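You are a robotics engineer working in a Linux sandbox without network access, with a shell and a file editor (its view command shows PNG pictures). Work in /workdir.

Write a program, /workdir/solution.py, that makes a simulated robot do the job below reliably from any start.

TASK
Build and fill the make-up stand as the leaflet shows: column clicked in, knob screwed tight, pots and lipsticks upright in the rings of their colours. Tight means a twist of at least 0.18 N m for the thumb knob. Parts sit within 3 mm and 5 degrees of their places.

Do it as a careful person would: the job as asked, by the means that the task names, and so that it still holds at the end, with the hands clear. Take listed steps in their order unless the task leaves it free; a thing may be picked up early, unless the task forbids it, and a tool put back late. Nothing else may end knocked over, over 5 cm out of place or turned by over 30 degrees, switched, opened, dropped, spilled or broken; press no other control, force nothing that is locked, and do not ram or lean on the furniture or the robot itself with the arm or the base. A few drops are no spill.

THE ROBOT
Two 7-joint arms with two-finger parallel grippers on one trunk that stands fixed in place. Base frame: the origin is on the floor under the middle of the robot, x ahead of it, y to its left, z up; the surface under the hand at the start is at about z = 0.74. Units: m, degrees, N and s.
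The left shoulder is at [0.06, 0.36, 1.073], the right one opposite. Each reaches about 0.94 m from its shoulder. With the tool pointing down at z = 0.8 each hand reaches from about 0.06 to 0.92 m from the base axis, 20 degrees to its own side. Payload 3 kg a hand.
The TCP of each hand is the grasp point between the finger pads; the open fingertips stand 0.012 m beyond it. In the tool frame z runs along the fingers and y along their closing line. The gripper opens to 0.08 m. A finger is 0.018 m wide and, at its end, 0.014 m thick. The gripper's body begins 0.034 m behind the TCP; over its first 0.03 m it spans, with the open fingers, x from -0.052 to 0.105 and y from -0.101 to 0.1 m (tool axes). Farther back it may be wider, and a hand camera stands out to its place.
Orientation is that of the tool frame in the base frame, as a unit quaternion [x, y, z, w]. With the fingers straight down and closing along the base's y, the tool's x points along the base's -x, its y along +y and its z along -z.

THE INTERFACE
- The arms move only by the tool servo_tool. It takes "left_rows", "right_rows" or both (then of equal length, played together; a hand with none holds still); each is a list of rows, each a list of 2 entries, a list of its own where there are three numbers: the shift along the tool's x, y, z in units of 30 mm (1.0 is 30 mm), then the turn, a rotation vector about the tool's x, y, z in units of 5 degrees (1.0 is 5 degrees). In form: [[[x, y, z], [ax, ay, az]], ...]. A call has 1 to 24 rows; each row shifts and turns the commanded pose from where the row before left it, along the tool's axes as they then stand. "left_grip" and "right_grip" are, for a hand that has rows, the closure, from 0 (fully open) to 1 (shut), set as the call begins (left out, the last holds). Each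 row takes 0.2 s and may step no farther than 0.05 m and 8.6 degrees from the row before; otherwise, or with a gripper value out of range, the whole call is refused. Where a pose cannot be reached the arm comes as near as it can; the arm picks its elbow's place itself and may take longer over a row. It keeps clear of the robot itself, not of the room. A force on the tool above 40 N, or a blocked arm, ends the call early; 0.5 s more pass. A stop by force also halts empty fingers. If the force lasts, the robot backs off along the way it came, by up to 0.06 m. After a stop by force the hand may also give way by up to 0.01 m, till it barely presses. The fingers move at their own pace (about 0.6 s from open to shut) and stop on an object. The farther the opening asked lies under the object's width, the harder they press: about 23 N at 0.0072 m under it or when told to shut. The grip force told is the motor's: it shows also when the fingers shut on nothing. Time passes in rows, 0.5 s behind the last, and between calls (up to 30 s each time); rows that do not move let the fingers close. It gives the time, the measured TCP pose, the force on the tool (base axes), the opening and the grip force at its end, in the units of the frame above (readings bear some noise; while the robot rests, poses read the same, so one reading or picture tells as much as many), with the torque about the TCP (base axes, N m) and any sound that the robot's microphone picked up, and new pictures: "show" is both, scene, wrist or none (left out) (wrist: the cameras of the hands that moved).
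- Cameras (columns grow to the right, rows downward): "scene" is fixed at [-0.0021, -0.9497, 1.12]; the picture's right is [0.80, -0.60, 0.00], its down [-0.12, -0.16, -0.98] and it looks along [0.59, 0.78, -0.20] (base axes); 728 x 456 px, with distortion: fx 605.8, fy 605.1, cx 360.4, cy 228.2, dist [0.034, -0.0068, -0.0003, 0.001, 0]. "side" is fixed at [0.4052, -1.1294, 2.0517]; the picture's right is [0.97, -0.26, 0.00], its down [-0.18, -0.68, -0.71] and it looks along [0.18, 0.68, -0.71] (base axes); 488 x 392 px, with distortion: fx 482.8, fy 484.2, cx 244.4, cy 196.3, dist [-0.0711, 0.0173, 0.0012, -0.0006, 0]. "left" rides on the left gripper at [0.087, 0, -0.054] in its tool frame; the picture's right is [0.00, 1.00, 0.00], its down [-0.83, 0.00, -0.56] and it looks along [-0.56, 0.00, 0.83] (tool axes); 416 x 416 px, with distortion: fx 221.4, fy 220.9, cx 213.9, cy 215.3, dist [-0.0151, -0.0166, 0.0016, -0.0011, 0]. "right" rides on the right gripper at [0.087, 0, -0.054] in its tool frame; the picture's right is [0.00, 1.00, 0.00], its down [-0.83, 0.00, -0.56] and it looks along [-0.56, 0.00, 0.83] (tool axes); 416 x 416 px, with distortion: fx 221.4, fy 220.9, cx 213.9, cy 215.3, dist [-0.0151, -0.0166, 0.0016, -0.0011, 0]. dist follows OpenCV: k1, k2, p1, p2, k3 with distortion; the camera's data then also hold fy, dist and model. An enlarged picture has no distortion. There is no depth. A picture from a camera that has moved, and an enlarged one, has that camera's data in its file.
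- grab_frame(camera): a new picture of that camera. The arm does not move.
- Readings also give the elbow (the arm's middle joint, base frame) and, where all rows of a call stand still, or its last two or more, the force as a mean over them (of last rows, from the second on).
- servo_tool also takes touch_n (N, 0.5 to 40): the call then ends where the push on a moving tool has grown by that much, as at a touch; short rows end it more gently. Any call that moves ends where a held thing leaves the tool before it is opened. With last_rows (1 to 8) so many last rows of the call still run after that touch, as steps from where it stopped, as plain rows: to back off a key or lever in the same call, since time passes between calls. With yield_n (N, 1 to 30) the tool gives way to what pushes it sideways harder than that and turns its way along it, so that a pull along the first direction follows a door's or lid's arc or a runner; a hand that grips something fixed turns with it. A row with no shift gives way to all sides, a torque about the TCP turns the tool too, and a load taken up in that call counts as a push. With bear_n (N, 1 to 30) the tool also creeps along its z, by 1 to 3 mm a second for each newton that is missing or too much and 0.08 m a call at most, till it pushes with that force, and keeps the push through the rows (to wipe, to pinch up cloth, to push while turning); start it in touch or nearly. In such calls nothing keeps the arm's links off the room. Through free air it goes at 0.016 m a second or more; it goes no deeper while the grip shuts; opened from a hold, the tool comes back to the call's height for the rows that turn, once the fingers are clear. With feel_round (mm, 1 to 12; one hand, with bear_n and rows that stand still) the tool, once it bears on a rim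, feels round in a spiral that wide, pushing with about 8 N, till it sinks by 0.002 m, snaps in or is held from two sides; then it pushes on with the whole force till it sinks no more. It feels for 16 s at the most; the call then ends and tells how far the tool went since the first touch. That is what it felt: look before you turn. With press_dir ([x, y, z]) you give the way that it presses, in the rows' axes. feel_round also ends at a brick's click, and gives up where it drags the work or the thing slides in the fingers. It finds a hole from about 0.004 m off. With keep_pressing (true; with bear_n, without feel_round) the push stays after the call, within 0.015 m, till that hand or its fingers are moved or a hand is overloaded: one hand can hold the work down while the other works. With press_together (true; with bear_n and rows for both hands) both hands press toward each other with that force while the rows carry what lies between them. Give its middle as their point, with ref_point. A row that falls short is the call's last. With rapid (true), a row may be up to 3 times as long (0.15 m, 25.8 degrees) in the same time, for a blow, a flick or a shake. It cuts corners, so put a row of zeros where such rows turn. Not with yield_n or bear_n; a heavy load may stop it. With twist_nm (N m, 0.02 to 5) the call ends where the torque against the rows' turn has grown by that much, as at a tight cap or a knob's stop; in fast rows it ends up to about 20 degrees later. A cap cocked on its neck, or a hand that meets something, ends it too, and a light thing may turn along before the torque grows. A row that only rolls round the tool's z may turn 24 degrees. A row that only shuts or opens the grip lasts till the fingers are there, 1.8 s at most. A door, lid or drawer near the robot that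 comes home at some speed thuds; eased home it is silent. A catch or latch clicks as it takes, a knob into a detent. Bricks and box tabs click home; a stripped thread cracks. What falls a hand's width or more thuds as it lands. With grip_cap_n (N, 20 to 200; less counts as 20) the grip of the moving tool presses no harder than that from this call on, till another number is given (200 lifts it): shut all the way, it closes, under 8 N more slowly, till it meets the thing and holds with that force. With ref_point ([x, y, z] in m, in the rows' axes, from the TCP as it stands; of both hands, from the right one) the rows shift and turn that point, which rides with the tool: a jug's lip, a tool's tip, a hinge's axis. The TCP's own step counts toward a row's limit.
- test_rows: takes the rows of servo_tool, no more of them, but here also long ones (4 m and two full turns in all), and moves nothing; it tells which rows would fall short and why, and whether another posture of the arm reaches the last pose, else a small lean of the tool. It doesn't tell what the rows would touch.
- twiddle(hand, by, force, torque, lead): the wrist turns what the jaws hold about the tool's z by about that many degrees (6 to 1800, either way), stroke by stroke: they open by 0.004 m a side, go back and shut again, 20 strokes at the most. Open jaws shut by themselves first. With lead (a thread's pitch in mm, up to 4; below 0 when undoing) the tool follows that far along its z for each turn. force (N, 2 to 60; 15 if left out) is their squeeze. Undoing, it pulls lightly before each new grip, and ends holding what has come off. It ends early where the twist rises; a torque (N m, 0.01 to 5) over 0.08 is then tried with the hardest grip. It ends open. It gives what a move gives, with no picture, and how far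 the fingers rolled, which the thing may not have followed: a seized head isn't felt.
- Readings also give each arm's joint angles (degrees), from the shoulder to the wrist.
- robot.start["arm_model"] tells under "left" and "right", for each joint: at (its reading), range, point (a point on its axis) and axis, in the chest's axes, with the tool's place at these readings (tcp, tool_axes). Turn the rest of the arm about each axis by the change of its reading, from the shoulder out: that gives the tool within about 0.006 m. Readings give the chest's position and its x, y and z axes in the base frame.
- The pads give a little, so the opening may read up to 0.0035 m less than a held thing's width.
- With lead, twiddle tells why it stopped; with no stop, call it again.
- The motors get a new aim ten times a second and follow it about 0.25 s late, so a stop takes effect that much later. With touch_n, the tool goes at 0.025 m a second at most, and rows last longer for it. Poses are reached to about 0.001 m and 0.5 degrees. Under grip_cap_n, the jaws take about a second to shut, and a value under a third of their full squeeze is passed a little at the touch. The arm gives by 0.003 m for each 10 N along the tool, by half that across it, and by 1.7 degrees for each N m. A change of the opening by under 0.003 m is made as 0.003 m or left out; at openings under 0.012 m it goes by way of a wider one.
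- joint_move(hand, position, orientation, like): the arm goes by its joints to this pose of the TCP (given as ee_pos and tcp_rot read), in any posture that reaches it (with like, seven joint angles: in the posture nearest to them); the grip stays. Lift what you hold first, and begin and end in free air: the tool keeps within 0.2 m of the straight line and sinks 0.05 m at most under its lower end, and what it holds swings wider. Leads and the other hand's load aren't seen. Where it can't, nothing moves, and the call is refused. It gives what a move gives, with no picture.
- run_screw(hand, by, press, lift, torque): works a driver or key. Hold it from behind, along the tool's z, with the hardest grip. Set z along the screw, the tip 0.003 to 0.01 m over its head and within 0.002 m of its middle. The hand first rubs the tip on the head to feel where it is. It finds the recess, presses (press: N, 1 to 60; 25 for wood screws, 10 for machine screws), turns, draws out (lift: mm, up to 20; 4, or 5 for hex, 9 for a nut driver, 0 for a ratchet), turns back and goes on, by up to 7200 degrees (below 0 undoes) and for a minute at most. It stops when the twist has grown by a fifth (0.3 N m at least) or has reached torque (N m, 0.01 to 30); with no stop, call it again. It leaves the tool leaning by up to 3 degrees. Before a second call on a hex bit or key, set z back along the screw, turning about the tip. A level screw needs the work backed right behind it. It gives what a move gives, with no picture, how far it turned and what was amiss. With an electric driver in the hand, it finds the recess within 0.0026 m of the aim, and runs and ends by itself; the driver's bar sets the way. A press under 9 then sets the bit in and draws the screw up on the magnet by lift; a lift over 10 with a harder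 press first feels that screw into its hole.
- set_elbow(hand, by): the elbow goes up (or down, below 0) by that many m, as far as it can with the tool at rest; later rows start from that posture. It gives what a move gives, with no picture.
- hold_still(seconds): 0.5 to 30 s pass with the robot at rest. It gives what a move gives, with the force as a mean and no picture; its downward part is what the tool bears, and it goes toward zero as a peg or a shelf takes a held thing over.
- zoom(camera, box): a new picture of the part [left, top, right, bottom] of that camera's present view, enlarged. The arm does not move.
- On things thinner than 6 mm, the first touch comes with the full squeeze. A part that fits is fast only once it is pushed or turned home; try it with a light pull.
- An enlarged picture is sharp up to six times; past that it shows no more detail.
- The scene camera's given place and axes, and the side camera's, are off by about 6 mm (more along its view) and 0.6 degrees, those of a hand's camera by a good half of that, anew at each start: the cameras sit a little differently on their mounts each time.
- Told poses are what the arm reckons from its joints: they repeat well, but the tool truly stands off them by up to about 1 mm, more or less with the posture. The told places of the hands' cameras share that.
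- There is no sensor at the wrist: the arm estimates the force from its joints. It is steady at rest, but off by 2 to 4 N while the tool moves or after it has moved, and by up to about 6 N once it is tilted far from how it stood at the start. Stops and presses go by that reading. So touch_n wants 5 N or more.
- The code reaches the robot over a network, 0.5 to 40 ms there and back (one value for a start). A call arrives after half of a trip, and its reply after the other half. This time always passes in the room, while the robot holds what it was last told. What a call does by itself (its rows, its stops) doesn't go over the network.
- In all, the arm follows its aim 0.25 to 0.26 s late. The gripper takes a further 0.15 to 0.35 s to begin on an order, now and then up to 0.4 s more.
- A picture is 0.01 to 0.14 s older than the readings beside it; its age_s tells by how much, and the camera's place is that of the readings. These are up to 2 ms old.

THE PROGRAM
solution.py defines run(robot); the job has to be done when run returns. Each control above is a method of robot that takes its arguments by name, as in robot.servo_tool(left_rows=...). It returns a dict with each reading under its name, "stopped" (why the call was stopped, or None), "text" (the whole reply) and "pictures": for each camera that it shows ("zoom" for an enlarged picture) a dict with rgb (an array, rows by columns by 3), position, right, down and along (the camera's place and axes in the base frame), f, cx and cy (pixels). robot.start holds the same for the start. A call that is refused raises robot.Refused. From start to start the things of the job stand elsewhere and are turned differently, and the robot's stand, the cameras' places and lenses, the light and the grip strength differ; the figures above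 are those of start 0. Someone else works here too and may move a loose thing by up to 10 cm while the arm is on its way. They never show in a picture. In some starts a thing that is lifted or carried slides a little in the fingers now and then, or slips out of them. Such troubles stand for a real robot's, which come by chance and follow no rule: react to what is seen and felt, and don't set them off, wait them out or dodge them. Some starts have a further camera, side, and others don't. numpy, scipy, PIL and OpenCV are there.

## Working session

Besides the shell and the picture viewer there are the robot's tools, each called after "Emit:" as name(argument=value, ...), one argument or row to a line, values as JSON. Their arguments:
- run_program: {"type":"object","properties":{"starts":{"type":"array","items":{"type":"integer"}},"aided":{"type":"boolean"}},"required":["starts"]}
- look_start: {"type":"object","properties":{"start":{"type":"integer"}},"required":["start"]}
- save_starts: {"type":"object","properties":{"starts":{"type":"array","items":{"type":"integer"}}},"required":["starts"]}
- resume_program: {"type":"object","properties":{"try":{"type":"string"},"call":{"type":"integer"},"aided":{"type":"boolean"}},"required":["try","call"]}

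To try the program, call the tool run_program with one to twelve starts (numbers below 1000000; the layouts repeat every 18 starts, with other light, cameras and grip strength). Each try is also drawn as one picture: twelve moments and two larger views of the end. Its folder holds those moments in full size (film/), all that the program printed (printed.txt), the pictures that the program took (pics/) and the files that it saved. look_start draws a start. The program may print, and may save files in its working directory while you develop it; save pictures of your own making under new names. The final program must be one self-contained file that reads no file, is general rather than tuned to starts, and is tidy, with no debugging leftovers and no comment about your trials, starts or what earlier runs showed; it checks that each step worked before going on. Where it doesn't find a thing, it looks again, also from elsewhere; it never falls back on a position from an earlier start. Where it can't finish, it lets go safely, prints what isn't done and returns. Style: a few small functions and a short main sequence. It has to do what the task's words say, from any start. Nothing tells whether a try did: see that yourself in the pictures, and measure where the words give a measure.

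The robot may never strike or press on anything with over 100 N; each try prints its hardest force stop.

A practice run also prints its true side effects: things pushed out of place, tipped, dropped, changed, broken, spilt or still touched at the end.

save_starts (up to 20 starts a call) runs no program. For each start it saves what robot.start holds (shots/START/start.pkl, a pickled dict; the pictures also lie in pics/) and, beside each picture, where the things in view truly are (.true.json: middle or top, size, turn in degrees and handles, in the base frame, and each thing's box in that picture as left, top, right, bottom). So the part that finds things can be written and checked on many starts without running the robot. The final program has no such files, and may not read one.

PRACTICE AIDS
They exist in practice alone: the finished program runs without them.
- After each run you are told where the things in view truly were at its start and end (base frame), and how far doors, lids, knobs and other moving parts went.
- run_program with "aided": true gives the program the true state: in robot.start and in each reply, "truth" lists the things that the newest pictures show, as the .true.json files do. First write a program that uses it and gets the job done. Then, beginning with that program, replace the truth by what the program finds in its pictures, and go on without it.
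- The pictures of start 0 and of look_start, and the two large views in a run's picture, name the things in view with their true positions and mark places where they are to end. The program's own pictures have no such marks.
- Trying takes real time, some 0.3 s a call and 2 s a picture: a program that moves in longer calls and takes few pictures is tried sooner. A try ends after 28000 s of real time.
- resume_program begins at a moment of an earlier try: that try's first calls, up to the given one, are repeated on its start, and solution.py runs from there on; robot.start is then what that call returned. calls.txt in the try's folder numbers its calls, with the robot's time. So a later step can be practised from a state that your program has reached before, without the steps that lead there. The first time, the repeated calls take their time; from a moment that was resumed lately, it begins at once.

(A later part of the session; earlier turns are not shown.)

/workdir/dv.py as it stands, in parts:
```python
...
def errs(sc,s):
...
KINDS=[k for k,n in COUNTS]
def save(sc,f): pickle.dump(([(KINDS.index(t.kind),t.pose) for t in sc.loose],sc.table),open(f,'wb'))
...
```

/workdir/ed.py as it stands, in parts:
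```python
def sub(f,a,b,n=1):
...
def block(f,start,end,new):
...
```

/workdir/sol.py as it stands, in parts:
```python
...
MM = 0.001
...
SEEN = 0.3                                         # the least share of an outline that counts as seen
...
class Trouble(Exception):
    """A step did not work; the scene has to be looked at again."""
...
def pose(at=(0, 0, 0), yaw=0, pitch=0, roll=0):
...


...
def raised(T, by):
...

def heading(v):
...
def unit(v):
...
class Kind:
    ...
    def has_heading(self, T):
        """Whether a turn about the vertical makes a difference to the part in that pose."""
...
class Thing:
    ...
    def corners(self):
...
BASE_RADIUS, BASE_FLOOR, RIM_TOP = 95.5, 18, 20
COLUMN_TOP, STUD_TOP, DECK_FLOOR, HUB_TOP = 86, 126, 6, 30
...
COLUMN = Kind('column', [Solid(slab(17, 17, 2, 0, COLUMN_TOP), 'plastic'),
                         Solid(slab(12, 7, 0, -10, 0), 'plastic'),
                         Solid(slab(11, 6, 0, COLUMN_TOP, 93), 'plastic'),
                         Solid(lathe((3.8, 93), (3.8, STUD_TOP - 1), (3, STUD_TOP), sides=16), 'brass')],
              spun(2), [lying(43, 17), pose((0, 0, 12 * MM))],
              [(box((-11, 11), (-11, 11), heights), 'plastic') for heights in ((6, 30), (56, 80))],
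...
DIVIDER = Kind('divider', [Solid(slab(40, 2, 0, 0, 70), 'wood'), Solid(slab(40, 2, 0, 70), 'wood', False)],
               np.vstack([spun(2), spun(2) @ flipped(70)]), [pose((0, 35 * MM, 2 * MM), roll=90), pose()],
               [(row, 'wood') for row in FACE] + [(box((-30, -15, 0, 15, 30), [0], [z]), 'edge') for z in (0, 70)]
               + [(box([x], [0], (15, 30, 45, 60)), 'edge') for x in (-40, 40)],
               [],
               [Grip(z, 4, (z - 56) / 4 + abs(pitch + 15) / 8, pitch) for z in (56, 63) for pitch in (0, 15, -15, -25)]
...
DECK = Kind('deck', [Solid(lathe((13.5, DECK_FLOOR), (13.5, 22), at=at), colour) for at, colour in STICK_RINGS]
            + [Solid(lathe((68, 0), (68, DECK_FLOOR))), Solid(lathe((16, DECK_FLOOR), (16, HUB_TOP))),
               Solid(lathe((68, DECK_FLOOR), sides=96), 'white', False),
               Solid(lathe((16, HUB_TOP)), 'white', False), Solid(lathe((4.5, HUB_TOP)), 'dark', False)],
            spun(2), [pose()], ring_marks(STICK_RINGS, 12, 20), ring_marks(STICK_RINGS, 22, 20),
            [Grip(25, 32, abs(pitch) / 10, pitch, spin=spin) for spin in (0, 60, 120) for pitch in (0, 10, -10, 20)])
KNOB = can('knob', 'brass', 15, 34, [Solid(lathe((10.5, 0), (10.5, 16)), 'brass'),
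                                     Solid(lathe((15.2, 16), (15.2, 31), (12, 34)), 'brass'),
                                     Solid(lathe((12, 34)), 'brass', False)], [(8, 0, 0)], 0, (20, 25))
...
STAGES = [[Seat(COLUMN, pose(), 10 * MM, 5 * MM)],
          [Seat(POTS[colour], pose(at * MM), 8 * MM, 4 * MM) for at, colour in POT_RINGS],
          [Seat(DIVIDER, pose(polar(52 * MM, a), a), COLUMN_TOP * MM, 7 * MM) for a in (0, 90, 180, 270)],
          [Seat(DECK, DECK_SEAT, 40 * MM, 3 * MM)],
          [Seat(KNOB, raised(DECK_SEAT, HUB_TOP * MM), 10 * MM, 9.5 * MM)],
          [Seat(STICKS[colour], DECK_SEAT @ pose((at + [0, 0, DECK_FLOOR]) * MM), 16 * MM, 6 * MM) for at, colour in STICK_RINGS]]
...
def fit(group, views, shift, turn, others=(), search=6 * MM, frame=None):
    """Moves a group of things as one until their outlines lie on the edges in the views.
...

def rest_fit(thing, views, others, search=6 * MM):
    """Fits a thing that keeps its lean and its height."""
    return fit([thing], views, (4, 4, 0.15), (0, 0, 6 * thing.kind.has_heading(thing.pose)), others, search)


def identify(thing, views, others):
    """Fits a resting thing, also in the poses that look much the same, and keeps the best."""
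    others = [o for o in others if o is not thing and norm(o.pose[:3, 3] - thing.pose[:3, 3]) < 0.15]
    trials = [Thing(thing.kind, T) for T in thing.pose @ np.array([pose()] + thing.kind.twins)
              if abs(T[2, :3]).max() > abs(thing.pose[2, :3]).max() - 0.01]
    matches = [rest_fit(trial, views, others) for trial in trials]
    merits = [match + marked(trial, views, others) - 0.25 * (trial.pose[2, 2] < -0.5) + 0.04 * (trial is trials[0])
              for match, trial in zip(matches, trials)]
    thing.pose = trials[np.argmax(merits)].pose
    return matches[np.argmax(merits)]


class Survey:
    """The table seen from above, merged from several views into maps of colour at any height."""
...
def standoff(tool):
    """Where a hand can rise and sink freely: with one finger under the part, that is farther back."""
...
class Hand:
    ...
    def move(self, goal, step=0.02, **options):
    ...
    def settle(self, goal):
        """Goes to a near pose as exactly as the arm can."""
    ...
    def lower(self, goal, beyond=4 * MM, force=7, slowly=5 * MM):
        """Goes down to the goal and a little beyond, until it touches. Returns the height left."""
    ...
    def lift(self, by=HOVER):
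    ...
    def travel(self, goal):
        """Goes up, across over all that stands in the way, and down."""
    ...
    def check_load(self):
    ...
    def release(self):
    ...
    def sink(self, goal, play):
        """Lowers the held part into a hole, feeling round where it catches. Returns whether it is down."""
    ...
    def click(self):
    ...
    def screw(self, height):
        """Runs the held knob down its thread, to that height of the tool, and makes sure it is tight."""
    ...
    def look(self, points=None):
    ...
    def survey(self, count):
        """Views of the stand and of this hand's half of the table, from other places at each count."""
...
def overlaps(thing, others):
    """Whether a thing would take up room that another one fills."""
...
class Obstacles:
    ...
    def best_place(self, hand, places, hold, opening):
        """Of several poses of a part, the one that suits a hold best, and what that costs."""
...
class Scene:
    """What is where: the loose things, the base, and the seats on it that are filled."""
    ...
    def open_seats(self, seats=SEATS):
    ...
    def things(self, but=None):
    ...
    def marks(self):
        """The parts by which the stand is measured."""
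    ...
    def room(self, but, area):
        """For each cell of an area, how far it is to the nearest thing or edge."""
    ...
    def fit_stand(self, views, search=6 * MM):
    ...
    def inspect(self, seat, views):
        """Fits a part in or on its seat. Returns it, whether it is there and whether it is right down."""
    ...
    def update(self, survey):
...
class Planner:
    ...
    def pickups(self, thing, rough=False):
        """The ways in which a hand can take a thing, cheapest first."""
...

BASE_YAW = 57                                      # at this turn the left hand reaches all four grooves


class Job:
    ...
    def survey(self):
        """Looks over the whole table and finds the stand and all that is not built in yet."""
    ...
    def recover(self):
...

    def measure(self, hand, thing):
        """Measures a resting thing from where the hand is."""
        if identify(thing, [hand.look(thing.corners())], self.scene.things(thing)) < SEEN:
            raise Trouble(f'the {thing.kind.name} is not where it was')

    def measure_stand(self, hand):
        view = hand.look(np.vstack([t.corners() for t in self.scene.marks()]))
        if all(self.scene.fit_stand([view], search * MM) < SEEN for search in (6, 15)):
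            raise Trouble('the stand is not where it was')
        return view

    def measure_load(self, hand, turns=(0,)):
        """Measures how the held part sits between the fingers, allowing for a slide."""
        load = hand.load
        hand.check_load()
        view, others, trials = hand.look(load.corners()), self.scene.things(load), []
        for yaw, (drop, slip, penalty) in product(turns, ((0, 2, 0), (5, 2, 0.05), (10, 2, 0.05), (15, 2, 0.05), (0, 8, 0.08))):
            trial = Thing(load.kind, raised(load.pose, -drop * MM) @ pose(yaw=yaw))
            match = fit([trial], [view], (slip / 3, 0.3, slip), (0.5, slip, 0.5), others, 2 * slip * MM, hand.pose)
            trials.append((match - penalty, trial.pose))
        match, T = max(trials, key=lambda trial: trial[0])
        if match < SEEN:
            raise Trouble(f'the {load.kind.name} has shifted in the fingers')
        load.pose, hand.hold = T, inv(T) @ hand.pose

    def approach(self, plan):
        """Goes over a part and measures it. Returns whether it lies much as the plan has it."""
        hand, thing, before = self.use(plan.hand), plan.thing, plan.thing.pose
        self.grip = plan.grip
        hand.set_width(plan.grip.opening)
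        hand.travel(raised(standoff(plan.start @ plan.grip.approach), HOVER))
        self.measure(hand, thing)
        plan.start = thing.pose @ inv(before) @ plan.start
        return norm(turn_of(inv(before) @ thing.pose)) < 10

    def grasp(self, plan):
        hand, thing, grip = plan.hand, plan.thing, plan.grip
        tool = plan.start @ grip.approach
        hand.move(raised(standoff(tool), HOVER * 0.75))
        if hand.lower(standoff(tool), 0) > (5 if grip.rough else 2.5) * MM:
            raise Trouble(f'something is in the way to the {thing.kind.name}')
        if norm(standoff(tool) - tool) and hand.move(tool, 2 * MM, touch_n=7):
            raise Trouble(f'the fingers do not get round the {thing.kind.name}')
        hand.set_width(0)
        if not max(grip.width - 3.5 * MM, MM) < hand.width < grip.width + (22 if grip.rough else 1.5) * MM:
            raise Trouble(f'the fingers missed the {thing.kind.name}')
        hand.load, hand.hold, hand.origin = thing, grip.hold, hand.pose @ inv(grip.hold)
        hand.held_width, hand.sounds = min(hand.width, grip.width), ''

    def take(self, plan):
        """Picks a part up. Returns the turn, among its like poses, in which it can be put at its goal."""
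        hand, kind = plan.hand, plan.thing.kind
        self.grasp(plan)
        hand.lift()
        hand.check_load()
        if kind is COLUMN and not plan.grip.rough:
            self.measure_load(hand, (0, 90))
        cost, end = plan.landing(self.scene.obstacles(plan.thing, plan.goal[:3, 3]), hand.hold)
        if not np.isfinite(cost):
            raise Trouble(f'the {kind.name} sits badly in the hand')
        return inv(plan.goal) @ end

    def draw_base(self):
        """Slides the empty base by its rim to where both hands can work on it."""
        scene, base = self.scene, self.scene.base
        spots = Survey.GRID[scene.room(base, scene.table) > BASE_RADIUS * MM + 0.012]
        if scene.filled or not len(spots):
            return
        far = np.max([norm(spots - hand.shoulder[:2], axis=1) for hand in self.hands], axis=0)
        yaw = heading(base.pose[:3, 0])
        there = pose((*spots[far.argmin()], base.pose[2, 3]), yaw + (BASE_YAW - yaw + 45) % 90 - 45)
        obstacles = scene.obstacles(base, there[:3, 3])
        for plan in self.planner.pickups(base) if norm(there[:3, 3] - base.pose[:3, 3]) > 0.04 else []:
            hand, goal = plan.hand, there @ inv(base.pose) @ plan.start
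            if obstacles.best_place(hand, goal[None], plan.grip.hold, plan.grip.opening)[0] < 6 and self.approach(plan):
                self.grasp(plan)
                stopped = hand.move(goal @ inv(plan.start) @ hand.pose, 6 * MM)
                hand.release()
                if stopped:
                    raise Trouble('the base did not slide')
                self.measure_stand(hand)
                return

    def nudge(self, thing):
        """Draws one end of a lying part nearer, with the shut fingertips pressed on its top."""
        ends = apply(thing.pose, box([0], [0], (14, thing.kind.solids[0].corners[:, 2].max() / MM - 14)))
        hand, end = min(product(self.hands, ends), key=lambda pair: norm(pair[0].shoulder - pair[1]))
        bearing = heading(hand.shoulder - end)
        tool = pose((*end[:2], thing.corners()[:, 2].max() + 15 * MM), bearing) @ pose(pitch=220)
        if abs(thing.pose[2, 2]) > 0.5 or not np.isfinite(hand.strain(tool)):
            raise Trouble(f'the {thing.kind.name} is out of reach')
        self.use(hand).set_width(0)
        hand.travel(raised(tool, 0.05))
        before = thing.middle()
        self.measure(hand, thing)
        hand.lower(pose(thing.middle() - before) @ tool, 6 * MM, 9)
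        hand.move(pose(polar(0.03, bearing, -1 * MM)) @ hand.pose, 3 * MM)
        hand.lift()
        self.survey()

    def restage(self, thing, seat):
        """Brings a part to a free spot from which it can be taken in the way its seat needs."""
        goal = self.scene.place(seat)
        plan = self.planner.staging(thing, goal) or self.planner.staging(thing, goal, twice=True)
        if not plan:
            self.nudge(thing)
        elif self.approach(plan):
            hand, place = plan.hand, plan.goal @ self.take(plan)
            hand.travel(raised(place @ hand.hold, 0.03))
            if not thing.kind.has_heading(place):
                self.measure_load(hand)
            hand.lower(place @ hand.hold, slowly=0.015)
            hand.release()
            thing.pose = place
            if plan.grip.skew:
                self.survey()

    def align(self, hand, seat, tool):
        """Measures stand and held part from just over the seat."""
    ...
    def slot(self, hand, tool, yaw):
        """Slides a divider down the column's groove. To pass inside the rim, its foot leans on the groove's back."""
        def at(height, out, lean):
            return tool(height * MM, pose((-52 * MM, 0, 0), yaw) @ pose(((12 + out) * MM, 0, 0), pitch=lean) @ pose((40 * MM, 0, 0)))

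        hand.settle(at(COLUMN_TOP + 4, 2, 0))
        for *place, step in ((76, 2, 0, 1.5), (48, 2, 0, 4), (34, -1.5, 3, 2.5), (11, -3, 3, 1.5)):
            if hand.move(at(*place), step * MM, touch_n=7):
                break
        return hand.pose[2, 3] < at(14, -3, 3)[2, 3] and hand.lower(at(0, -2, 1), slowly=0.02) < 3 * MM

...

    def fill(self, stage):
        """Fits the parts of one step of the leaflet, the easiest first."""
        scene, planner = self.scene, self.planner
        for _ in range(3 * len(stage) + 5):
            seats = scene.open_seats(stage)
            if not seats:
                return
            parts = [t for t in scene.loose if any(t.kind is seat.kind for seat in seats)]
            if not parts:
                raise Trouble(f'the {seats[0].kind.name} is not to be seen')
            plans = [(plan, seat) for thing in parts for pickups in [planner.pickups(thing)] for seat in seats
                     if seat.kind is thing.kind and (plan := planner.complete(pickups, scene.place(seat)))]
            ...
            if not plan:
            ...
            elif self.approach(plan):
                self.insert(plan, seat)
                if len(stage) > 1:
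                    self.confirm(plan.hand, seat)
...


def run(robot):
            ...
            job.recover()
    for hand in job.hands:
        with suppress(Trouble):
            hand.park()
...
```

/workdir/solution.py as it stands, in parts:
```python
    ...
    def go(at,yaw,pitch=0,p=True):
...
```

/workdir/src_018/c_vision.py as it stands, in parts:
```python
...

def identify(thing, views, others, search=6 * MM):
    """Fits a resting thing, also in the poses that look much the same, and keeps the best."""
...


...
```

```bash
cd /workdir && cat hook.py dv.py full.py ed.py; echo ------; cat t4.py; echo -----; cat t9.py; echo -----; cat t23.py; echo ----; cat all4.sh lg.sh tr.py; echo ---; cat t29.py t30.py; ls runs | tail -30
```

```text
# dev instrumentation: logs calls and fits to log.txt, overlays to fit_NNN.png, state to state_NNN.pkl
import sys,pickle,traceback,time,re,numpy as np,cv2
import sol
from sol import *
from dv import overlay,KINDS
from PIL import Image
FZ=[0]; EL=[0]; LOG=open('log.txt','w',buffering=1); N=[0]; JOB=[None]
def log(*a): print('[%d]'%N[0],*a,file=LOG)
def f1(v,k=1): return '('+' '.join('%.1f'%x for x in np.ravel(v)*k)+')'
class Spy:
    def __init__(s,r): s.r=r; s.start=r.start; s.Refused=r.Refused
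    def __getattr__(s,n):
        def call(**k):
            N[0]+=1; rep=getattr(s.r,n)(**k)
            if n in('zoom','grab_frame','test_rows'): return rep
            h=k.get('hand') or ('left' if 'left_rows' in k else 'right')
            o={a:b for a,b in k.items() if 'rows' not in a}
            FZ[0]=rep[h+'_force'][2]; EL[0]=max(EL[0],rep['left_elbow'][1])
            extra=[l for l in rep['text'].split('\n') if not re.match(r'(left|right)[_ ]|time|chest',l) and l.strip()]
            txt=' '.join(l for l in extra if not l.startswith('stopped')); st=rep['stopped'] or ''; touch='changed by as much' in st
            st='touch' if touch else re.sub(r'stopped in row \d+ \(\w+ hand\): |; the commanded.*','',st)
            if n!='servo_tool' or (st and not touch) or txt or set(o)-{'touch_n',h+'_grip'}: log('  ',n[:5],h[0],' '.join('%s=%s'%(a[:5],b) for a,b in o.items() if a not in('hand','press_dir')),f1(rep[h+'_ee_pos'],1000),'F',f1(rep[h+'_force']),'w%.1f'%(1000*rep[h+'_grip_width']),st[:200],txt[:500])
            return rep
        return call
_fit=sol.fit; FITS=[]
def fitlog(group,views,*a,**k):
    b=group[0].pose.copy(); m=_fit(group,views,*a,**k)
    if len(views)==1 and group[0].kind.name!='pads': FITS.append((m,b,[replace(t) for t in group],views[0],[replace(o) for o in (a[2] if len(a)>2 else []) if o not in group],a[4] if len(a)>4 else None))
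    return m
sol.fit=fitlog
def report(tag,final=None):
    if not FITS: return
    best=max(FITS,key=lambda f:f[0]) if final is None else min(FITS,key=lambda f:norm(f[2][0].pose-final))
    m,_,group,v,others,F=best; b=FITS[0][1]; name=group[0].kind.name.split()[-1]
    G=pose(b[:3,3]) if F is None else F; D=inv(G)@group[0].pose@inv(b)@G
    log(tag,name,'m%.2f'%m,f1(D[:3,3],1000),f1(turn_of(D)),'' if F is not None else 'at '+f1(group[0].pose[:3,3],1000),'' if best is FITS[0] else '#%d (m0 %.2f)'%([f is best for f in FITS].index(True),FITS[0][0]))
    Image.fromarray(overlay(v,group,1,others)).save('fit_%03d_%s.jpg'%(N[0],name),quality=88)
    pickle.dump(dict(rgb=(v.rgb*200).clip(0,255).astype('u1'),camera=v.camera,f=v.f,middle=v.middle,before=b,after=[(KINDS.index(t.kind),t.pose) for t in group],others=[(KINDS.index(t.kind),t.pose) for t in others],tool=v.screens[0].pose,width=[h.width for h in JOB[0].hands]),open('fit_%03d_%s.pkl'%(N[0],name),'wb'))
    FITS.clear()
def dump(job):
    sc=job.scene
    pickle.dump(dict(loose=[(KINDS.index(t.kind),t.pose) for t in sc.loose],base=sc.base.pose,table=sc.table,filled=[SEATS.index(s) for s in sc.filled],hands=[(h.mount,h.gain) for h in job.hands]),open('state_%03d.pkl'%N[0],'wb'))
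def load(robot,f):
    d=pickle.load(open(f,'rb')); job=Job.__new__(Job)
    c=Hand.calibrate; Hand.calibrate=lambda s:None; job.__init__(robot); Hand.calibrate=c
    sc=job.scene; sc.loose=[Thing(KINDS[k],T) for k,T in d['loose']]; sc.table=d['table']; sc.base=Thing(BASE,d['base']); sc.filled=[SEATS[i] for i in d['filled']]
    for h,(m,g) in zip(job.hands,d['hands']): h.mount,h.gain=m,g
    N[0]=int(f.split('_')[-1][:-4]); return job
def wrap(cls,name,before=None,after=None):
    f=getattr(cls,name)
    def g(s,*a,**k):
        if before: before(s,*a,**k)
        r=f(s,*a,**k)
        if after: after(s,r,*a,**k)
        return r
    setattr(cls,name,g)
def pd(p):
    T=p.start@p.grip.approach
    return '%s %s cost %.1f tilt %.0f dir %.0f cam %.0f reach %.3f at %s'%(p.thing.kind.name,p.hand.side,p.cost,np.degrees(np.arccos(min(1,-T[2,2]))),heading(T[:3,2]),heading(T[:3,0]),p.hand.reach(T),f1(T[:3,3],1000))
wrap(Job,'__init__',lambda s,r:JOB.__setitem__(0,s))
wrap(Job,'approach',lambda s,p,*a,**k:(log('GRASP',pd(p)),dump(s)))
wrap(Hand,'lower',None,lambda s,r,*a,**k:log('lower %.1f'%(1000*r),f1(s.pose[:2,3]-a[0][:2,3],1000),'Fz %.0f'%FZ[0]))
def keep(s,vs):
    V=[]
    for v in vs: w=View.__new__(View); w.__dict__.update(v.__dict__); w.maps={}; V.append(w)
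    pickle.dump(V,open('views_%03d.pkl'%N[0],'wb'))
wrap(Survey,'__init__',keep)
wrap(Trouble,'__init__',lambda s,*a:(report('failed'),log('TROUBLE',*a,'elbow y %.3f'%EL[0])))
wrap(Job,'measure',None,lambda s,r,h,t:report('fit',t.pose))
wrap(Job,'measure_stand',None,lambda s,r,h:report('fit'))
wrap(Job,'measure_load',None,lambda s,r,h,*a:report('held',h.load.pose))
wrap(Scene,'inspect',None,lambda s,r,seat,v:report('seat',r[0].pose) if len(v)==1 else log('survey seat',seat.kind.name,'m%.2f'%r[1],r[2],f1(r[0].pose[:3,3]-s.place(seat)[:3,3],1000)))
wrap(Job,'survey',None,lambda s,r:(dump(s),log('SURVEY',len(s.scene.loose),'loose',len(s.scene.filled),'filled; down:',[(t.kind.name,f1(t.middle(),1000)) for t in s.scene.loose if t.pose[2,2]<.9])))
wrap(Job,'nudge',lambda s,t:log('NUDGE',t.kind.name))
# dev helpers for sol.py
import numpy as np, cv2, pickle, truth, time
from PIL import Image
import sol
from sol import *
np.set_printoptions(suppress=True,linewidth=200,precision=2)
def overlay(v,things,sc=1,others=()):
    im=cv2.resize((v.rgb.clip(0,1)*255).astype('u1'),None,fx=sc,fy=sc,interpolation=cv2.INTER_CUBIC)
    for t in things:
        for s in t.kind.solids:
            if not s.colour: continue
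            P,n=v.outline(t,s,list(things)+list(others))
            for u in (v.project(P)[0]+.5)*sc-.5: cv2.circle(im,tuple(np.round(u*16).astype(int).tolist()),8,(0,255,255),-1,cv2.LINE_AA,4)
    return im
def sheet(ims,cols,f='v/a.png'):
    ims=list(ims)+[ims[0]*0]*(-len(ims)%cols)
    Image.fromarray(np.vstack([np.hstack(ims[i:i+cols]) for i in range(0,len(ims),cols)])).save(f)
def told(p):
    T=np.eye(4); u,_,vt=np.linalg.svd(np.array([p['right'],p['down'],p['along']]).T); T[:3,:3]=u@vt; T[:3,3]=p['position']; return T
def T_true(s): return list({(t['name'],tuple(np.round(t['centre'],3))):t for t in truth.things(s)}.values())
class FakeRobot:
    start=pickle.load(open('/workdir/shots/0/start.pkl','rb'))
COUNTS=[(TRAYS[0],1),(TRAYS[1],1),(LEAFLET,1),(BASE,1),(DECK,1),(COLUMN,1),(KNOB,1),(DIVIDER,4)]+[(k,2) for k in [*POTS.values(),*STICKS.values()]]
def detect(vs):
    S=Survey(vs); sc=Scene(); sc.first_views=vs
    sc.log=[]
    for k,n in COUNTS[:7]+COUNTS[8:]+COUNTS[7:8]: sc.find(S,k,n); sc.log.append((k.name[:3],[q for q,t in sc.dbg if t in sc.loose][-1:]+[q for q,t in sc.dbg if t not in sc.loose and not overlaps(t,sc.loose)][:1]))
    sc.table=S.table; return S,sc
def errs(sc,s):
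    TT=T_true(s%18); out=[]
    for t in sc.loose:
        c=[np.array(x['centre'])-t.corners().min(0)/2-t.corners().max(0)/2 for x in TT if t.kind.name not in ('tray','leaflet') and all(w in x['name'] for w in t.kind.name.split())]
        if c: out.append(min(c,key=norm)*-1000)
    return np.array(out)
def topmap(S,sc):
    im=np.dstack([S.layer(c,TABLE)[S.PAD:-S.PAD,S.PAD:-S.PAD]*120 for c in('wood','tray','white')]).astype('u1').copy()
    for p in sc.obstacles(None).tree.data[1:]:
        i,j=((p[:2]-S.GRID[0,0])/S.CELL).astype(int)
        if 0<=i<im.shape[0] and 0<=j<im.shape[1]: im[i,j]=(255,255,int(np.clip((p[2]-.74)*3000,0,255)))
    return im[::-1,::-1]

def oldviews(s):
    from ortho import logof
    vs=[]
    for h in('left','right'):
        L=[p for p in logof(s) if p['hand']==h]; H=Hand(FakeRobot,h,None); q=[p for p in L if p['tag']=='finger']; H.width=q[0]['w']; q=iter(q)
        H.zoom=lambda points=None: next(q); H.calibrate()
        for k,p in enumerate([p for p in L if p['tag']=='survey'][:2][::-1]):
            H.pose=pose(p['p']); H.pose[:3,:3]=p['R']; H.zoom=lambda points=None:p
            if k==0: H.gain=H.look().balance()
            vs.append(H.look())
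    return vs
KINDS=[k for k,n in COUNTS]
def save(sc,f): pickle.dump(([(KINDS.index(t.kind),t.pose) for t in sc.loose],sc.table),open(f,'wb'))
def loadscene(s):
    sc=Scene(); L,sc.table=pickle.load(open(f'/workdir/v/scene{s}.pkl','rb')); sc.loose=[Thing(KINDS[n],T) for n,T in L]; return sc
def loadfit(f,side=0):
    d=pickle.load(open(f,'rb')); H=Hand(FakeRobot,'left',None); H.pose=d['tool']; H.width=d['width'][side] if len(d['width'])>1 else d['width'][0]
    H.zoom=lambda p=None:dict(rgb=d['rgb'],f=d['f'],cx=d['middle'][0],cy=d['middle'][1]); v=H.look()
    v.rgb=d['rgb'].astype('f4')/200; v.hsv=cv2.split(cv2.cvtColor(v.rgb,cv2.COLOR_RGB2HSV)); v.camera=d['camera']
    return v,[Thing(KINDS[k],T) for k,T in d['after']],[Thing(KINDS[k],T) for k,T in d['others']],d
def f1(v,k=1): return '('+' '.join('%5.1f'%x for x in np.ravel(v)*k)+')'
import sys; sys.path.insert(0,'/workdir')
import hook, sol
def run(robot):
    sol.run(hook.Spy(robot))
def sub(f,a,b,n=1):
    s=open('/workdir/src/'+f).read(); assert s.count(a)>=1,(f,a); assert n==0 or s.count(a)==n,(f,a,s.count(a)); open('/workdir/src/'+f,'w').write(s.replace(a,b))
def block(f,start,end,new):
    s=open('/workdir/src/'+f).read(); i=s.index(start); j=s.index(end,i) if end else len(s); open('/workdir/src/'+f,'w').write(s[:i]+new+s[j:])
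------
from t6 import *
import glob
for s in map(int,sys.argv[1:]):
    t0=time.time(); new=[f for d in sorted(glob.glob('runs/0[1-9]*')) if int(d.split('start')[1])%18==s and d>'runs/018' and not d.endswith('138') for f in sorted(glob.glob(d+'/views_0[12]*'))[:1]]
    S,sc=detect(pickle.load(open(new[-1],'rb')) if new else views(s)); E=errs(sc,s); save(sc,f'v/scene{s}.pkl')
    print(s,new[-1][5:17] if new else '',len(sc.loose),'lying',[t.kind.name for t in sc.loose if t.pose[2,2]<.9 and t.kind is not COLUMN],'max',abs(E).max(0).round(),' '.join(n+str([round(float(x),2) for x in q]).replace(' ','').replace('0.','.') for n,q in sc.log[4:] if not q or q[0]<.75 or q[1:] and q[0]-q[1]<.3))
-----
from t6 import *
def prep(s):
    sc=loadscene(s); H=[Hand(FakeRobot,h,sc) for h in('left','right')]; P=Planner(sc,H)
    base=sc.base=[t for t in sc.loose if t.kind is BASE][0]; sc.loose.remove(base)
    spots=Survey.GRID[sc.room(base,sc.table)>.1075]; far=np.max([norm(spots-h.shoulder[:2],axis=1) for h in H],axis=0)
    base.pose=pose((*spots[far.argmin()],.758),(lambda y:y+(57-y+45)%90-45)(heading(base.pose[:3,0]))); return sc,H,P
def desc(p):
    if not p: return '-'
    T=p.start@p.grip.approach
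    return '%s%.1f/t%.0f'%(p.hand.side[0],p.cost,np.degrees(np.arccos(min(1,-T[2,2]))))+('s%.0f'%norm(turn_of(inv(p.grip.hold)@p.grip.approach)) if norm(p.grip.hold-p.grip.approach)>.01 else '')
if __name__=='__main__':
  for s in map(int,sys.argv[1:]):
    t0=time.time(); sc,H,PL=prep(s); out=[]
    for st in STAGES:
        o=[]; seats=list(st)
        while seats:
            L=[(p,seat) for t in sc.loose if any(t.kind is q.kind for q in seats) for P in [PL.pickups(t)] for seat in seats if seat.kind is t.kind for p in [PL.complete(P,sc.place(seat))] if p]
            if L: p,seat=min(L,key=lambda x:x[0].cost); t=p.thing; o.append(desc(p))
            else:
                seat=seats[0]; t=[t for t in sc.loose if t.kind is seat.kind][0]; p=PL.staging(t,sc.place(seat)); tw=not p; p=p or PL.staging(t,sc.place(seat),True); o.append('R'+'R'*tw+desc(p)+(f1(p.goal[:2,3],100) if p else f1(t.pose[:2,3],1000)))
            seats.remove(seat); sc.loose.remove(t); sc.filled.append(seat)
        out.append(' '.join(x for x in o if 'R' in x) or max(o,key=lambda x:float(x[1:].split('/')[0])))
    print(s,'%.0fs'%(time.time()-t0),f1(sc.base.pose[:2,3],100),'%.0f'%(heading(sc.base.pose[:3,0])%90),' | '.join(out))
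-----
# re-run Scene.update on logged later surveys
from dv import *
import glob,sys,re
for a in sys.argv[1:]:
    d,n=a.split(':'); d=glob.glob('runs/*_start'+d if '_' not in d else 'runs/'+d)[0]; V=pickle.load(open(d+'/views_%03d.pkl'%int(n),'rb'))
    st=pickle.load(open([f for f in sorted(glob.glob(d+'/state_*.pkl')) if int(f[-7:-4])<int(n)][-1],'rb')); sc=Scene()
    if 'built' in st: sc.base=Thing(BASE,st['built'][0][1]); sc.filled=[s for i,s in enumerate(SEATS) if i not in st['open']]
    else: sc.base=Thing(BASE,st['base']); sc.filled=[SEATS[i] for i in st['filled']]
    sc.first_views=pickle.load(open(sorted(glob.glob(d+'/views_*'))[0],'rb')); I=sc.inspect; out=[]
    def insp(seat,v): r=I(seat,v); out.append('%s%.2f%s'%('F' if seat in sc.filled else 'o',r[1],'' if r[2] else '^'+f1(r[0].pose[:3,3]-sc.place(seat)[:3,3],1000))); return r
    sc.inspect=insp; F=sc.find; Q=[]
    def find(S,k,n):
        F(S,k,n)
        if n>0: Q.extend('%s %.2f %s%s'%(k.name,q,f1(t.middle(),1000),'' if t in sc.loose else ' x') for q,t in sc.dbg if t.pose[2,2]<.9 and k is not COLUMN and (t in sc.loose or not overlaps(t,sc.loose) and q>.55) or t in sc.loose and q<.7)
    sc.find=find; sc.update(Survey(V))
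    print(a,out,'missing',len(sc.open_seats())+3-len(sc.loose),Q)
----
export OMP_NUM_THREADS=1; python3 $1 0 1 2 3 4 5 6 7 8 > v/o1.txt 2>&1 & python3 $1 9 10 11 12 13 14 15 16 17 > v/o2.txt 2>&1; wait; cat v/o1.txt v/o2.txt
# usage: lg.sh run start from to
awk -F'[][]' -v a=$3 -v b=$4 '$2>=a && $2<=b' runs/$1_start$2/log.txt | grep -v 'set_e' | sed 's/stops so far: [0-9]*//' | cut -c1-${5:-230}
# short account of logs: troubles with what led to them
import sys,glob,re
n=int(sys.argv[2]) if len(sys.argv)>2 else 0
for d in sorted(glob.glob('runs/%s*'%sys.argv[1]),key=lambda d:int(d.split('start')[1])):
    L=open(d+'/log.txt').read().split('\n'); s=int(d.split('start')[1]); g=''
    try: last=open(d+'/printed.txt').read().strip().split('\n')[-1][:90]
    except: last='?'
    print('==',s,'L%d'%(s%18),'grasps',sum('GRASP' in l for l in L),'feel',sum('feel_=' in l for l in L),last)
    for i,l in enumerate(L):
        if 'GRASP' in l: g=l
        if 'TROUBLE' in l:
            print('  ',re.sub(r' (cost|dir|cam|reach) \S+','',g)[:70].replace('GRASP ',''),'->',l.replace('TROUBLE ','')[:110])
            for k in range(max(0,i-n),i): print('        ',L[k][:170])
---
from dv import *
import glob,sys,re,collections
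for d in sorted(glob.glob('runs/023*'))[int(sys.argv[1])::2]:
  first=False; out=[]
  for l in open(d+'/log.txt'):
    if 'GRASP' in l: first=True
    m=re.match(r'\[(\d+)\] (held) (\w+) m(\S+)',l)
    if not m or not first or m[3] in('column',): continue
    first=False
    v,G,O,D=loadfit(f'{d}/fit_{int(m[1]):03d}_{m[3]}.pkl'); R=[]
    for drop in (0,4,8,12,16):
        t=Thing(G[0].kind,raised(D['before'],-drop*MM))
        q=fit([t],[v],(.7,.3,1.5),.5,O,3*MM,D['tool']); R.append((q,(t.pose[:3,3]-D['before'][:3,3])*1000))
    q=np.array([r[0] for r in R]); k=q.argmax()
    if (k and abs(R[k][1][2])>2.5) or q[0]<.4 or norm(R[0][1][:2])>1.5: out.append('%s%s %s z%.1f xy%.1f'%(m[3][:3],m[1],(q*100).astype(int),R[k][1][2],norm(R[0][1][:2])))
  print(d[-3:],' | '.join(out))
# list later surveys and what lay about
import glob,re,sys
for d in sorted(glob.glob('runs/0[12]*')):
    try: L=open(d+'/log.txt').read().split('\n')
    except: continue
    seen=set()
    for l in L:
        m=re.match(r'\[(\d+)\] SURVEY (\d+) loose (\d+) filled; down: (.*)',l)
        if m and int(m[1])>30 and glob.glob(f'{d}/views_{int(m[1]):03d}.pkl'):
            k=re.findall(r"\('([a-z ]+)'",m[4]); k=tuple(x for x in k if x!='column')
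            if (k or int(m[2])+int(m[3])!=20) and (k,m[3]) not in seen: seen.add((k,m[3])); print(d[5:],m[1],m[2],m[3],m[4][:120].replace("'",''))
018_start115
018_start118
018_start120
018_start122
018_start123
019_start112
020_start127
020_start129
020_start130
020_start132
020_start133
020_start135
020_start136
020_start138
020_start140
020_start143
021_start133
022_start127
023_start144
023_start145
023_start146
023_start148
023_start149
023_start151
023_start152
023_start155
023_start158
023_start161
024_start0
025_start0
```

```bash
cd /workdir && cat > e1.py <<'EOF'
from ed import *
F='f_job.py'
block(F,'    def measure(self, hand, thing):','    def approach(self, plan):','''    def measure(self, hand, thing):
        """Measures a resting thing from where the hand is."""
        views, others = [hand.look(thing.corners())], self.scene.things(thing)
        if all(identify(thing, views, others, search * MM) < SEEN for search in (6, 12)):
            raise Trouble(f'the {thing.kind.name} is not where it was')

    def measure_stand(self, hand, *also):
        """Measures the stand from where the hand is. Returns the view, which also shows the other things named."""
        view = hand.look(np.vstack([t.corners() for t in [*self.scene.marks(), *also]]))
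        if all(self.scene.fit_stand([view], search * MM) < SEEN for search in (6, 15)):
            raise Trouble('the stand is not where it was')
        return view

    def measure_load(self, hand, swing=0, turns=(0,)):
        """Measures how the held part sits between the fingers. It may have slid down, or swung by so many degrees."""
        load = hand.load
        hand.check_load()
        view, others, trials = hand.look(load.corners()), self.scene.things(load), []
        shifts = [(drop, 0) for drop in (0, 4, 8, 12, 16)] + [(0, swing / 2), (0, swing)] * bool(swing)
        for yaw, (drop, slip) in product(turns, shifts):
            trial = Thing(load.kind, raised(load.pose, -drop * MM) @ pose(yaw=yaw))
            match = fit([trial], [view], (0.7 + slip / 4, 0.3, 1.5 + slip / 2), (0.5, 0.5 + slip, 0.5), others,
                        (3 + 1.5 * slip) * MM, hand.pose)
            trials.append((match - 0.12 * bool(drop) - 0.04 * bool(yaw) - slip / 200, trial.pose))
        match, T = max(trials, key=lambda trial: trial[0])
        if match < SEEN / 2:
            raise Trouble(f'the {load.kind.name} has shifted in the fingers')
        load.pose, hand.hold = T, inv(T) @ hand.pose

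''')
sub(F,"if hand.lower(standoff(tool), 0) > (5 if grip.rough else 2.5) * MM:","if hand.lower(standoff(tool), 0) > (5 if grip.rough else 2.5) * MM:")
sub(F,"thing, grip.hold, hand.pose @ inv(grip.hold)","thing, grip.hold, hand.pose")
block(F,'    def take(self, plan):','    def draw_base(self):','''    def take(self, plan):
        """Picks a part up. The column, and any part that lay aslant, may swing between the fingers."""
        hand, aslant = plan.hand, abs(plan.thing.pose[2, :3]).max() < 0.999
        self.grasp(plan)
        hand.lift()
        hand.check_load()
        if not plan.grip.rough and (aslant or plan.thing.kind is COLUMN):
            self.measure_load(hand, 8, (0, 90) if plan.thing.kind is COLUMN else (0,))

    def landing(self, plan):
        """The turn, among its like poses, in which the held part can be put at its goal."""
        cost, end = plan.landing(self.scene.obstacles(plan.thing, plan.goal[:3, 3]), plan.hand.hold)
        if not np.isfinite(cost):
            raise Trouble(f'the {plan.thing.kind.name} sits badly in the hand')
        return inv(plan.goal) @ end

''')
block(F,'    def draw_base(self):','    def nudge(self, thing):','''    def draw_base(self):
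        """Slides the empty base by its rim to where both hands can work on it."""
        scene, base = self.scene, self.scene.base
        spots = Survey.GRID[scene.room(base, scene.table) > BASE_RADIUS * MM + 0.012]
        if scene.filled or not len(spots):
            return
        far = np.max([norm(spots - hand.shoulder[:2], axis=1) for hand in self.hands], axis=0)
        turn = (BASE_YAW - heading(base.pose[:3, 0]) + 45) % 90 - 45
        there = pose((*spots[far.argmin()], base.pose[2, 3]), heading(base.pose[:3, 0]) + turn)
        way, obstacles = there[:3, 3] - base.pose[:3, 3], scene.obstacles(base, there[:3, 3])
        plans = self.planner.pickups(base) if norm(way) > 0.03 or abs(turn) > 12 else []
        for plan in sorted(plans, key=lambda p: p.cost + 10 * abs(unit(way) @ (p.start @ p.grip.hold)[:3, 0])):
            hand, goal = plan.hand, there @ inv(base.pose) @ plan.start
            if obstacles.best_place(hand, goal[None], plan.grip.hold, plan.grip.opening)[0] < 6 and self.approach(plan):
                self.grasp(plan)
                stopped = hand.move(goal @ inv(plan.start) @ hand.pose, 6 * MM)
                hand.release()
                self.measure_stand(hand)
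                if stopped or norm((base.pose - there)[:2, 3]) > 0.03:
                    raise Trouble('the base did not slide all the way')
                return

''')
sub(F,'''            hand, place = plan.hand, plan.goal @ self.take(plan)
''','''            self.take(plan)
            hand, place = plan.hand, plan.goal @ self.landing(plan)
''')
sub(F,'''            if not thing.kind.has_heading(place):
                self.measure_load(hand)''','''            if not thing.kind.has_heading(place):
                self.measure_load(hand, 8)''')
sub(F,'''        self.measure_load(hand)
        if seat.kind is not DECK:''','''        self.measure_load(hand, 3 * (seat.kind is COLUMN))
        if seat.kind is not DECK:''')
block(F,'        hand.settle(at(COLUMN_TOP + 4, 2, 0))','    def fill(self, stage):','''        hand.settle(at(COLUMN_TOP + 6, 2, 0))
        for *place, step, force in ((76, 2, 0, 1.5, 7), (52, 2, 0, 4, 10), (38, -1.5, 3, 2.5, 14), (9, -2.5, 3, 1.5, 14)):
            if hand.move(at(*place), step * MM, touch_n=force):
                break
        return hand.pose[2, 3] < at(14, -2.5, 3)[2, 3] and hand.lower(at(0, -2, 1), slowly=0.02) < 3 * MM

    def insert(self, plan, seat):
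        """Takes a part and puts it in its seat, steering by the hand's camera and by touch."""
        def tool(height=0.0, offset=pose()):
            return raised(scene.place(seat) @ offset @ turn, height) @ hand.hold

        hand, scene, aside = plan.hand, self.scene, pose((-0.08 if seat.kind is DECK else 0, 0, 0))
        self.take(plan)
        turn = self.landing(plan)
        hand.travel(tool(seat.depth + 0.03) @ aside)
        for attempt, yaw in enumerate((0, 0, 1.2, -1.2)):
            self.align(hand, seat, tool)
            if seat.kind is not DIVIDER:
                hand.settle(tool(seat.depth + 2 * MM))
            if self.slot(hand, tool, yaw) if seat.kind is DIVIDER else hand.sink(tool(), seat.play):
                return hand.check_load()
            self.measure_load(hand, 3 * (seat.kind is COLUMN))
            if plan.thing.corners()[:, 2].max() < Thing(seat.kind, scene.place(seat)).corners()[:, 2].max() + seat.play:
                return None
            hand.lift(tool(seat.depth + 0.03)[2, 3] - hand.pose[2, 3])
            if seat.kind is COLUMN and attempt == 1:                   # its oblong foot may lie the other way
                hand.hold = pose(yaw=90) @ hand.hold
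                turn = self.landing(plan)
                hand.travel(tool(seat.depth + 0.03))
            hand.settle(tool(seat.depth + 0.03) @ aside)
        raise Trouble(f'the {seat.kind.name} does not go in')

    def build_in(self, plan, seat):
        """Brings a part to its seat, unless it only has to be made fast there, and lets it go."""
        hand, place = plan.hand, self.scene.place(seat)
        if seat.kind in (COLUMN, KNOB) and norm((plan.thing.pose - place)[:3, 3]) < 0.012:
            self.grasp(plan)
        else:
            self.insert(plan, seat)
        if seat.kind is COLUMN:
            hand.click()
        if seat.kind is KNOB:
            hand.screw((place @ hand.hold)[2, 3])
        hand.release()
        self.scene.loose.remove(plan.thing)
        self.scene.filled.append(seat)

    def confirm(self, hand, seat):
        """Checks from above that a part that was let go sits right down in its seat."""
        view = self.measure_stand(hand, Thing(seat.kind, self.scene.place(seat)))
        _, there, down = self.scene.inspect(seat, [view])
        if not (there and down):
            self.scene.filled.remove(seat)
            raise Trouble(f'the {seat.kind.name} is not in its seat')

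''')
sub(F,"                self.insert(plan, seat)\n                if len","                self.build_in(plan, seat)\n                if len")
block(F,'def run(robot):','    for hand in job.hands:\n        with suppress','''def run(robot):
    job, troubles = Job(robot), Counter()
    while job.scene.open_seats() and max(troubles.values(), default=0) < PATIENCE:
        try:
            job.survey()
            job.draw_base()
            for stage in STAGES:
                job.fill(stage)
        except (Trouble, robot.Refused) as trouble:
            print(f'Looking again: {trouble}.')
            troubles[len(job.scene.filled)] += 1
            job.recover()
''')
sub(F,"all four grooves\n","all four grooves\nPATIENCE = 9                                       # how often it tries again at any one part\n")
C='c_vision.py'
sub(C,'def identify(thing, views, others):','def identify(thing, views, others, search=6 * MM):')
sub(C,'matches = [rest_fit(trial, views, others) for trial in trials]','matches = [fit([trial], views, (4, 4, 0.15), (0, 0, 6 * trial.kind.has_heading(trial.pose)), others, search)\n               for trial in trials]')
block(C,'def rest_fit(','def identify(','')
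sub(C,'"""Fits a resting thing, also in the poses that look much the same, and keeps the best."""','"""Fits a thing that keeps its lean and height, also in the poses that look much the same, and keeps the best."""')
EOF
python3 e1.py && ./build.sh && grep -n "rest_fit" sol.py t*.py | head; cat t6.py; python3 -c "import sol"
```

```text
from dv import *
import sys,os
def views(s):
    f=f'v/views{s}.pkl'
    if not os.path.exists(f):
        vs=oldviews(s)
        for v in vs: v.maps={}
        pickle.dump(vs,open(f,'wb'))
    return pickle.load(open(f,'rb'))
if __name__=='__main__':
  for s in map(int,sys.argv[1:]):
    t0=time.time(); S=Survey(views(s)); TT=[t for t in T_true(s) if 'divider' in t['name']]
    poses=[pose((0,0,TRAY),yaw) for yaw in np.arange(0,180,10)]
    sc=np.array([S.score(DIVIDER,T) for T in poses]); best=sc.max(0); out=[]
    for k in range(40):
        i,j=np.unravel_index(best.argmax(),best.shape); T=pose((*S.GRID[i,j],0))@poses[sc[:,i,j].argmax()]; q=best[i,j]
        best[norm(S.GRID-S.GRID[i,j],axis=-1)<0.012]=-1
        th=Thing(DIVIDER,T); m=fit(th,S.views,(4,4,2),(0,0,6))
        d=[norm(th.pose[:2,3]-t['centre'][:2]) for t in TT]; ok=min(d)<.005
        out.append((k,q,m,int(np.argmin(d)) if ok else -1))
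    tr={}
    for k,q,m,i in out:
        if i>=0 and i not in tr: tr[i]='%d:%.2f/%.2f'%(k,q,m)
    g=sorted([o for o in out if o[3]<0],key=lambda o:-o[2])[:3]
    print(s,'%.0fs'%(time.time()-t0),len(TT),list(tr.values()),'ghost',['%d:%.2f/%.2f'%o[:3] for o in g])
```

```bash
cd /workdir && cat > e2.py <<'EOF'
from ed import *
F='f_job.py'
sub(F,"                return hand.check_load()\n","                break\n")
sub(F,"                return None\n","                break\n")
sub(F,"        raise Trouble(f'the {seat.kind.name} does not go in')\n","        else:\n            raise Trouble(f'the {seat.kind.name} does not go in')\n        hand.check_load()\n")
sub(F,"if scene.filled or not len(spots):","if scene.filled or self.surveys > 4 or not len(spots):")
EOF
python3 e2.py && ./build.sh
cat >> dv.py <<'EOF'
def spy(sc):
    sc.Q=[]; A=sc.adopt; sc.mer={}
    def adopt(finds,count,least=0.0):
        for q,t in finds: sc.mer[t]=q
        return A(finds,count,least)
    sc.adopt=adopt
def account(sc,kinds=None,low=1.0):
    out=[]
    for k in KINDS[4:]:
        got=sorted([q for t,q in sc.mer.items() if t.kind is k and t in sc.loose]); rest=sorted([q for t,q in sc.mer.items() if t.kind is k and t not in sc.loose and not overlaps(t,sc.things())])
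        if got and (got[0]<low or rest and rest[-1]>got[0]-.25): out.append('%s %.2f%s'%(k.name[:3]+k.name.split()[-1][:1],got[0],'/%.2f'%rest[-1] if rest else ''))
    return ' '.join(out)
EOF
cat > t4.py <<'EOF'
from t6 import *
import glob
for s in map(int,sys.argv[1:]):
    t0=time.time(); new=[f for d in sorted(glob.glob('runs/0[1-9]*')) if int(d.split('start')[1])%18==s and d>'runs/018' and not d.endswith('138') and d[5:8] not in('019','021','022','024','025') for f in sorted(glob.glob(d+'/views_0[12]*'))[:1]]
    V=pickle.load(open(new[-1],'rb')) if new else views(s); sc=Scene(); spy(sc); sc.update(Survey(V)); sc.loose.append(sc.base); E=errs(sc,s); save(sc,f'v/scene{s}.pkl')
    print(s,new[-1][5:17] if new else '','%.0fs'%(time.time()-t0),len(sc.loose),len(sc.filled),'lying',[t.kind.name for t in sc.loose if t.pose[2,2]<.9 and t.kind is not COLUMN],'max',abs(E).max(0).round(),account(sc))
EOF
time sh all4.sh t4.py
```

```text
0 023_start144 33s 21 0 lying [] max [2. 2. 2.] knok 0.99 redl 0.95 purl 0.75
1 023_start145 30s 21 0 lying [] max [3. 2. 1.] knok 0.97
2 023_start146 23s 21 0 lying [] max [3. 3. 1.] purl 0.84
3 020_start129 26s 21 0 lying [] max [2. 2. 1.] knok 0.87 redl 0.96 purl 0.78
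4 023_start148 34s 21 0 lying [] max [1. 2. 1.] knok 0.92 purl 0.78/0.45
5 023_start149 29s 21 0 lying [] max [3. 2. 2.] colc 0.88 knok 0.74 grep 0.97
6 020_start132 30s 21 0 lying [] max [2. 1. 1.] colc 0.93 knok 0.91
7 023_start151 31s 21 0 lying [] max [1. 1. 2.] colc 0.88 knok 0.55 redl 0.97 purl 0.76
8 023_start152 30s 20 0 lying [] max [2. 2. 0.] colc 0.98 divd 1.00/0.47
9 020_start135 28s 21 0 lying [] max [3. 2. 0.] decd 0.94 knok 0.82 divd 0.89/0.48
10 020_start136 27s 21 0 lying [] max [2. 3. 1.] redl 0.87 purl 0.90
11 023_start155 29s 21 0 lying [] max [2. 2. 1.] decd 0.98 purl 0.79
12 018_start120 32s 21 0 lying [] max [2. 2. 2.] decd 0.98 knok 0.96 grep 1.00 purl 0.97
13  21s 21 0 lying [] max [3. 3. 0.] colc 0.98 purl 0.93/0.47
14 023_start158 30s 21 0 lying [] max [2. 2. 1.] purl 0.78
15 018_start123 23s 21 0 lying [] max [2. 2. 0.] knok 1.00 purl 0.78
16  20s 21 0 lying ['green pot'] max [3. 1. 1.] knok 0.60 purl 0.88
17 023_start161 27s 21 0 lying [] max [2. 2. 1.] 
real	4m27.584s
user	8m11.375s
sys	0m2.797s
```

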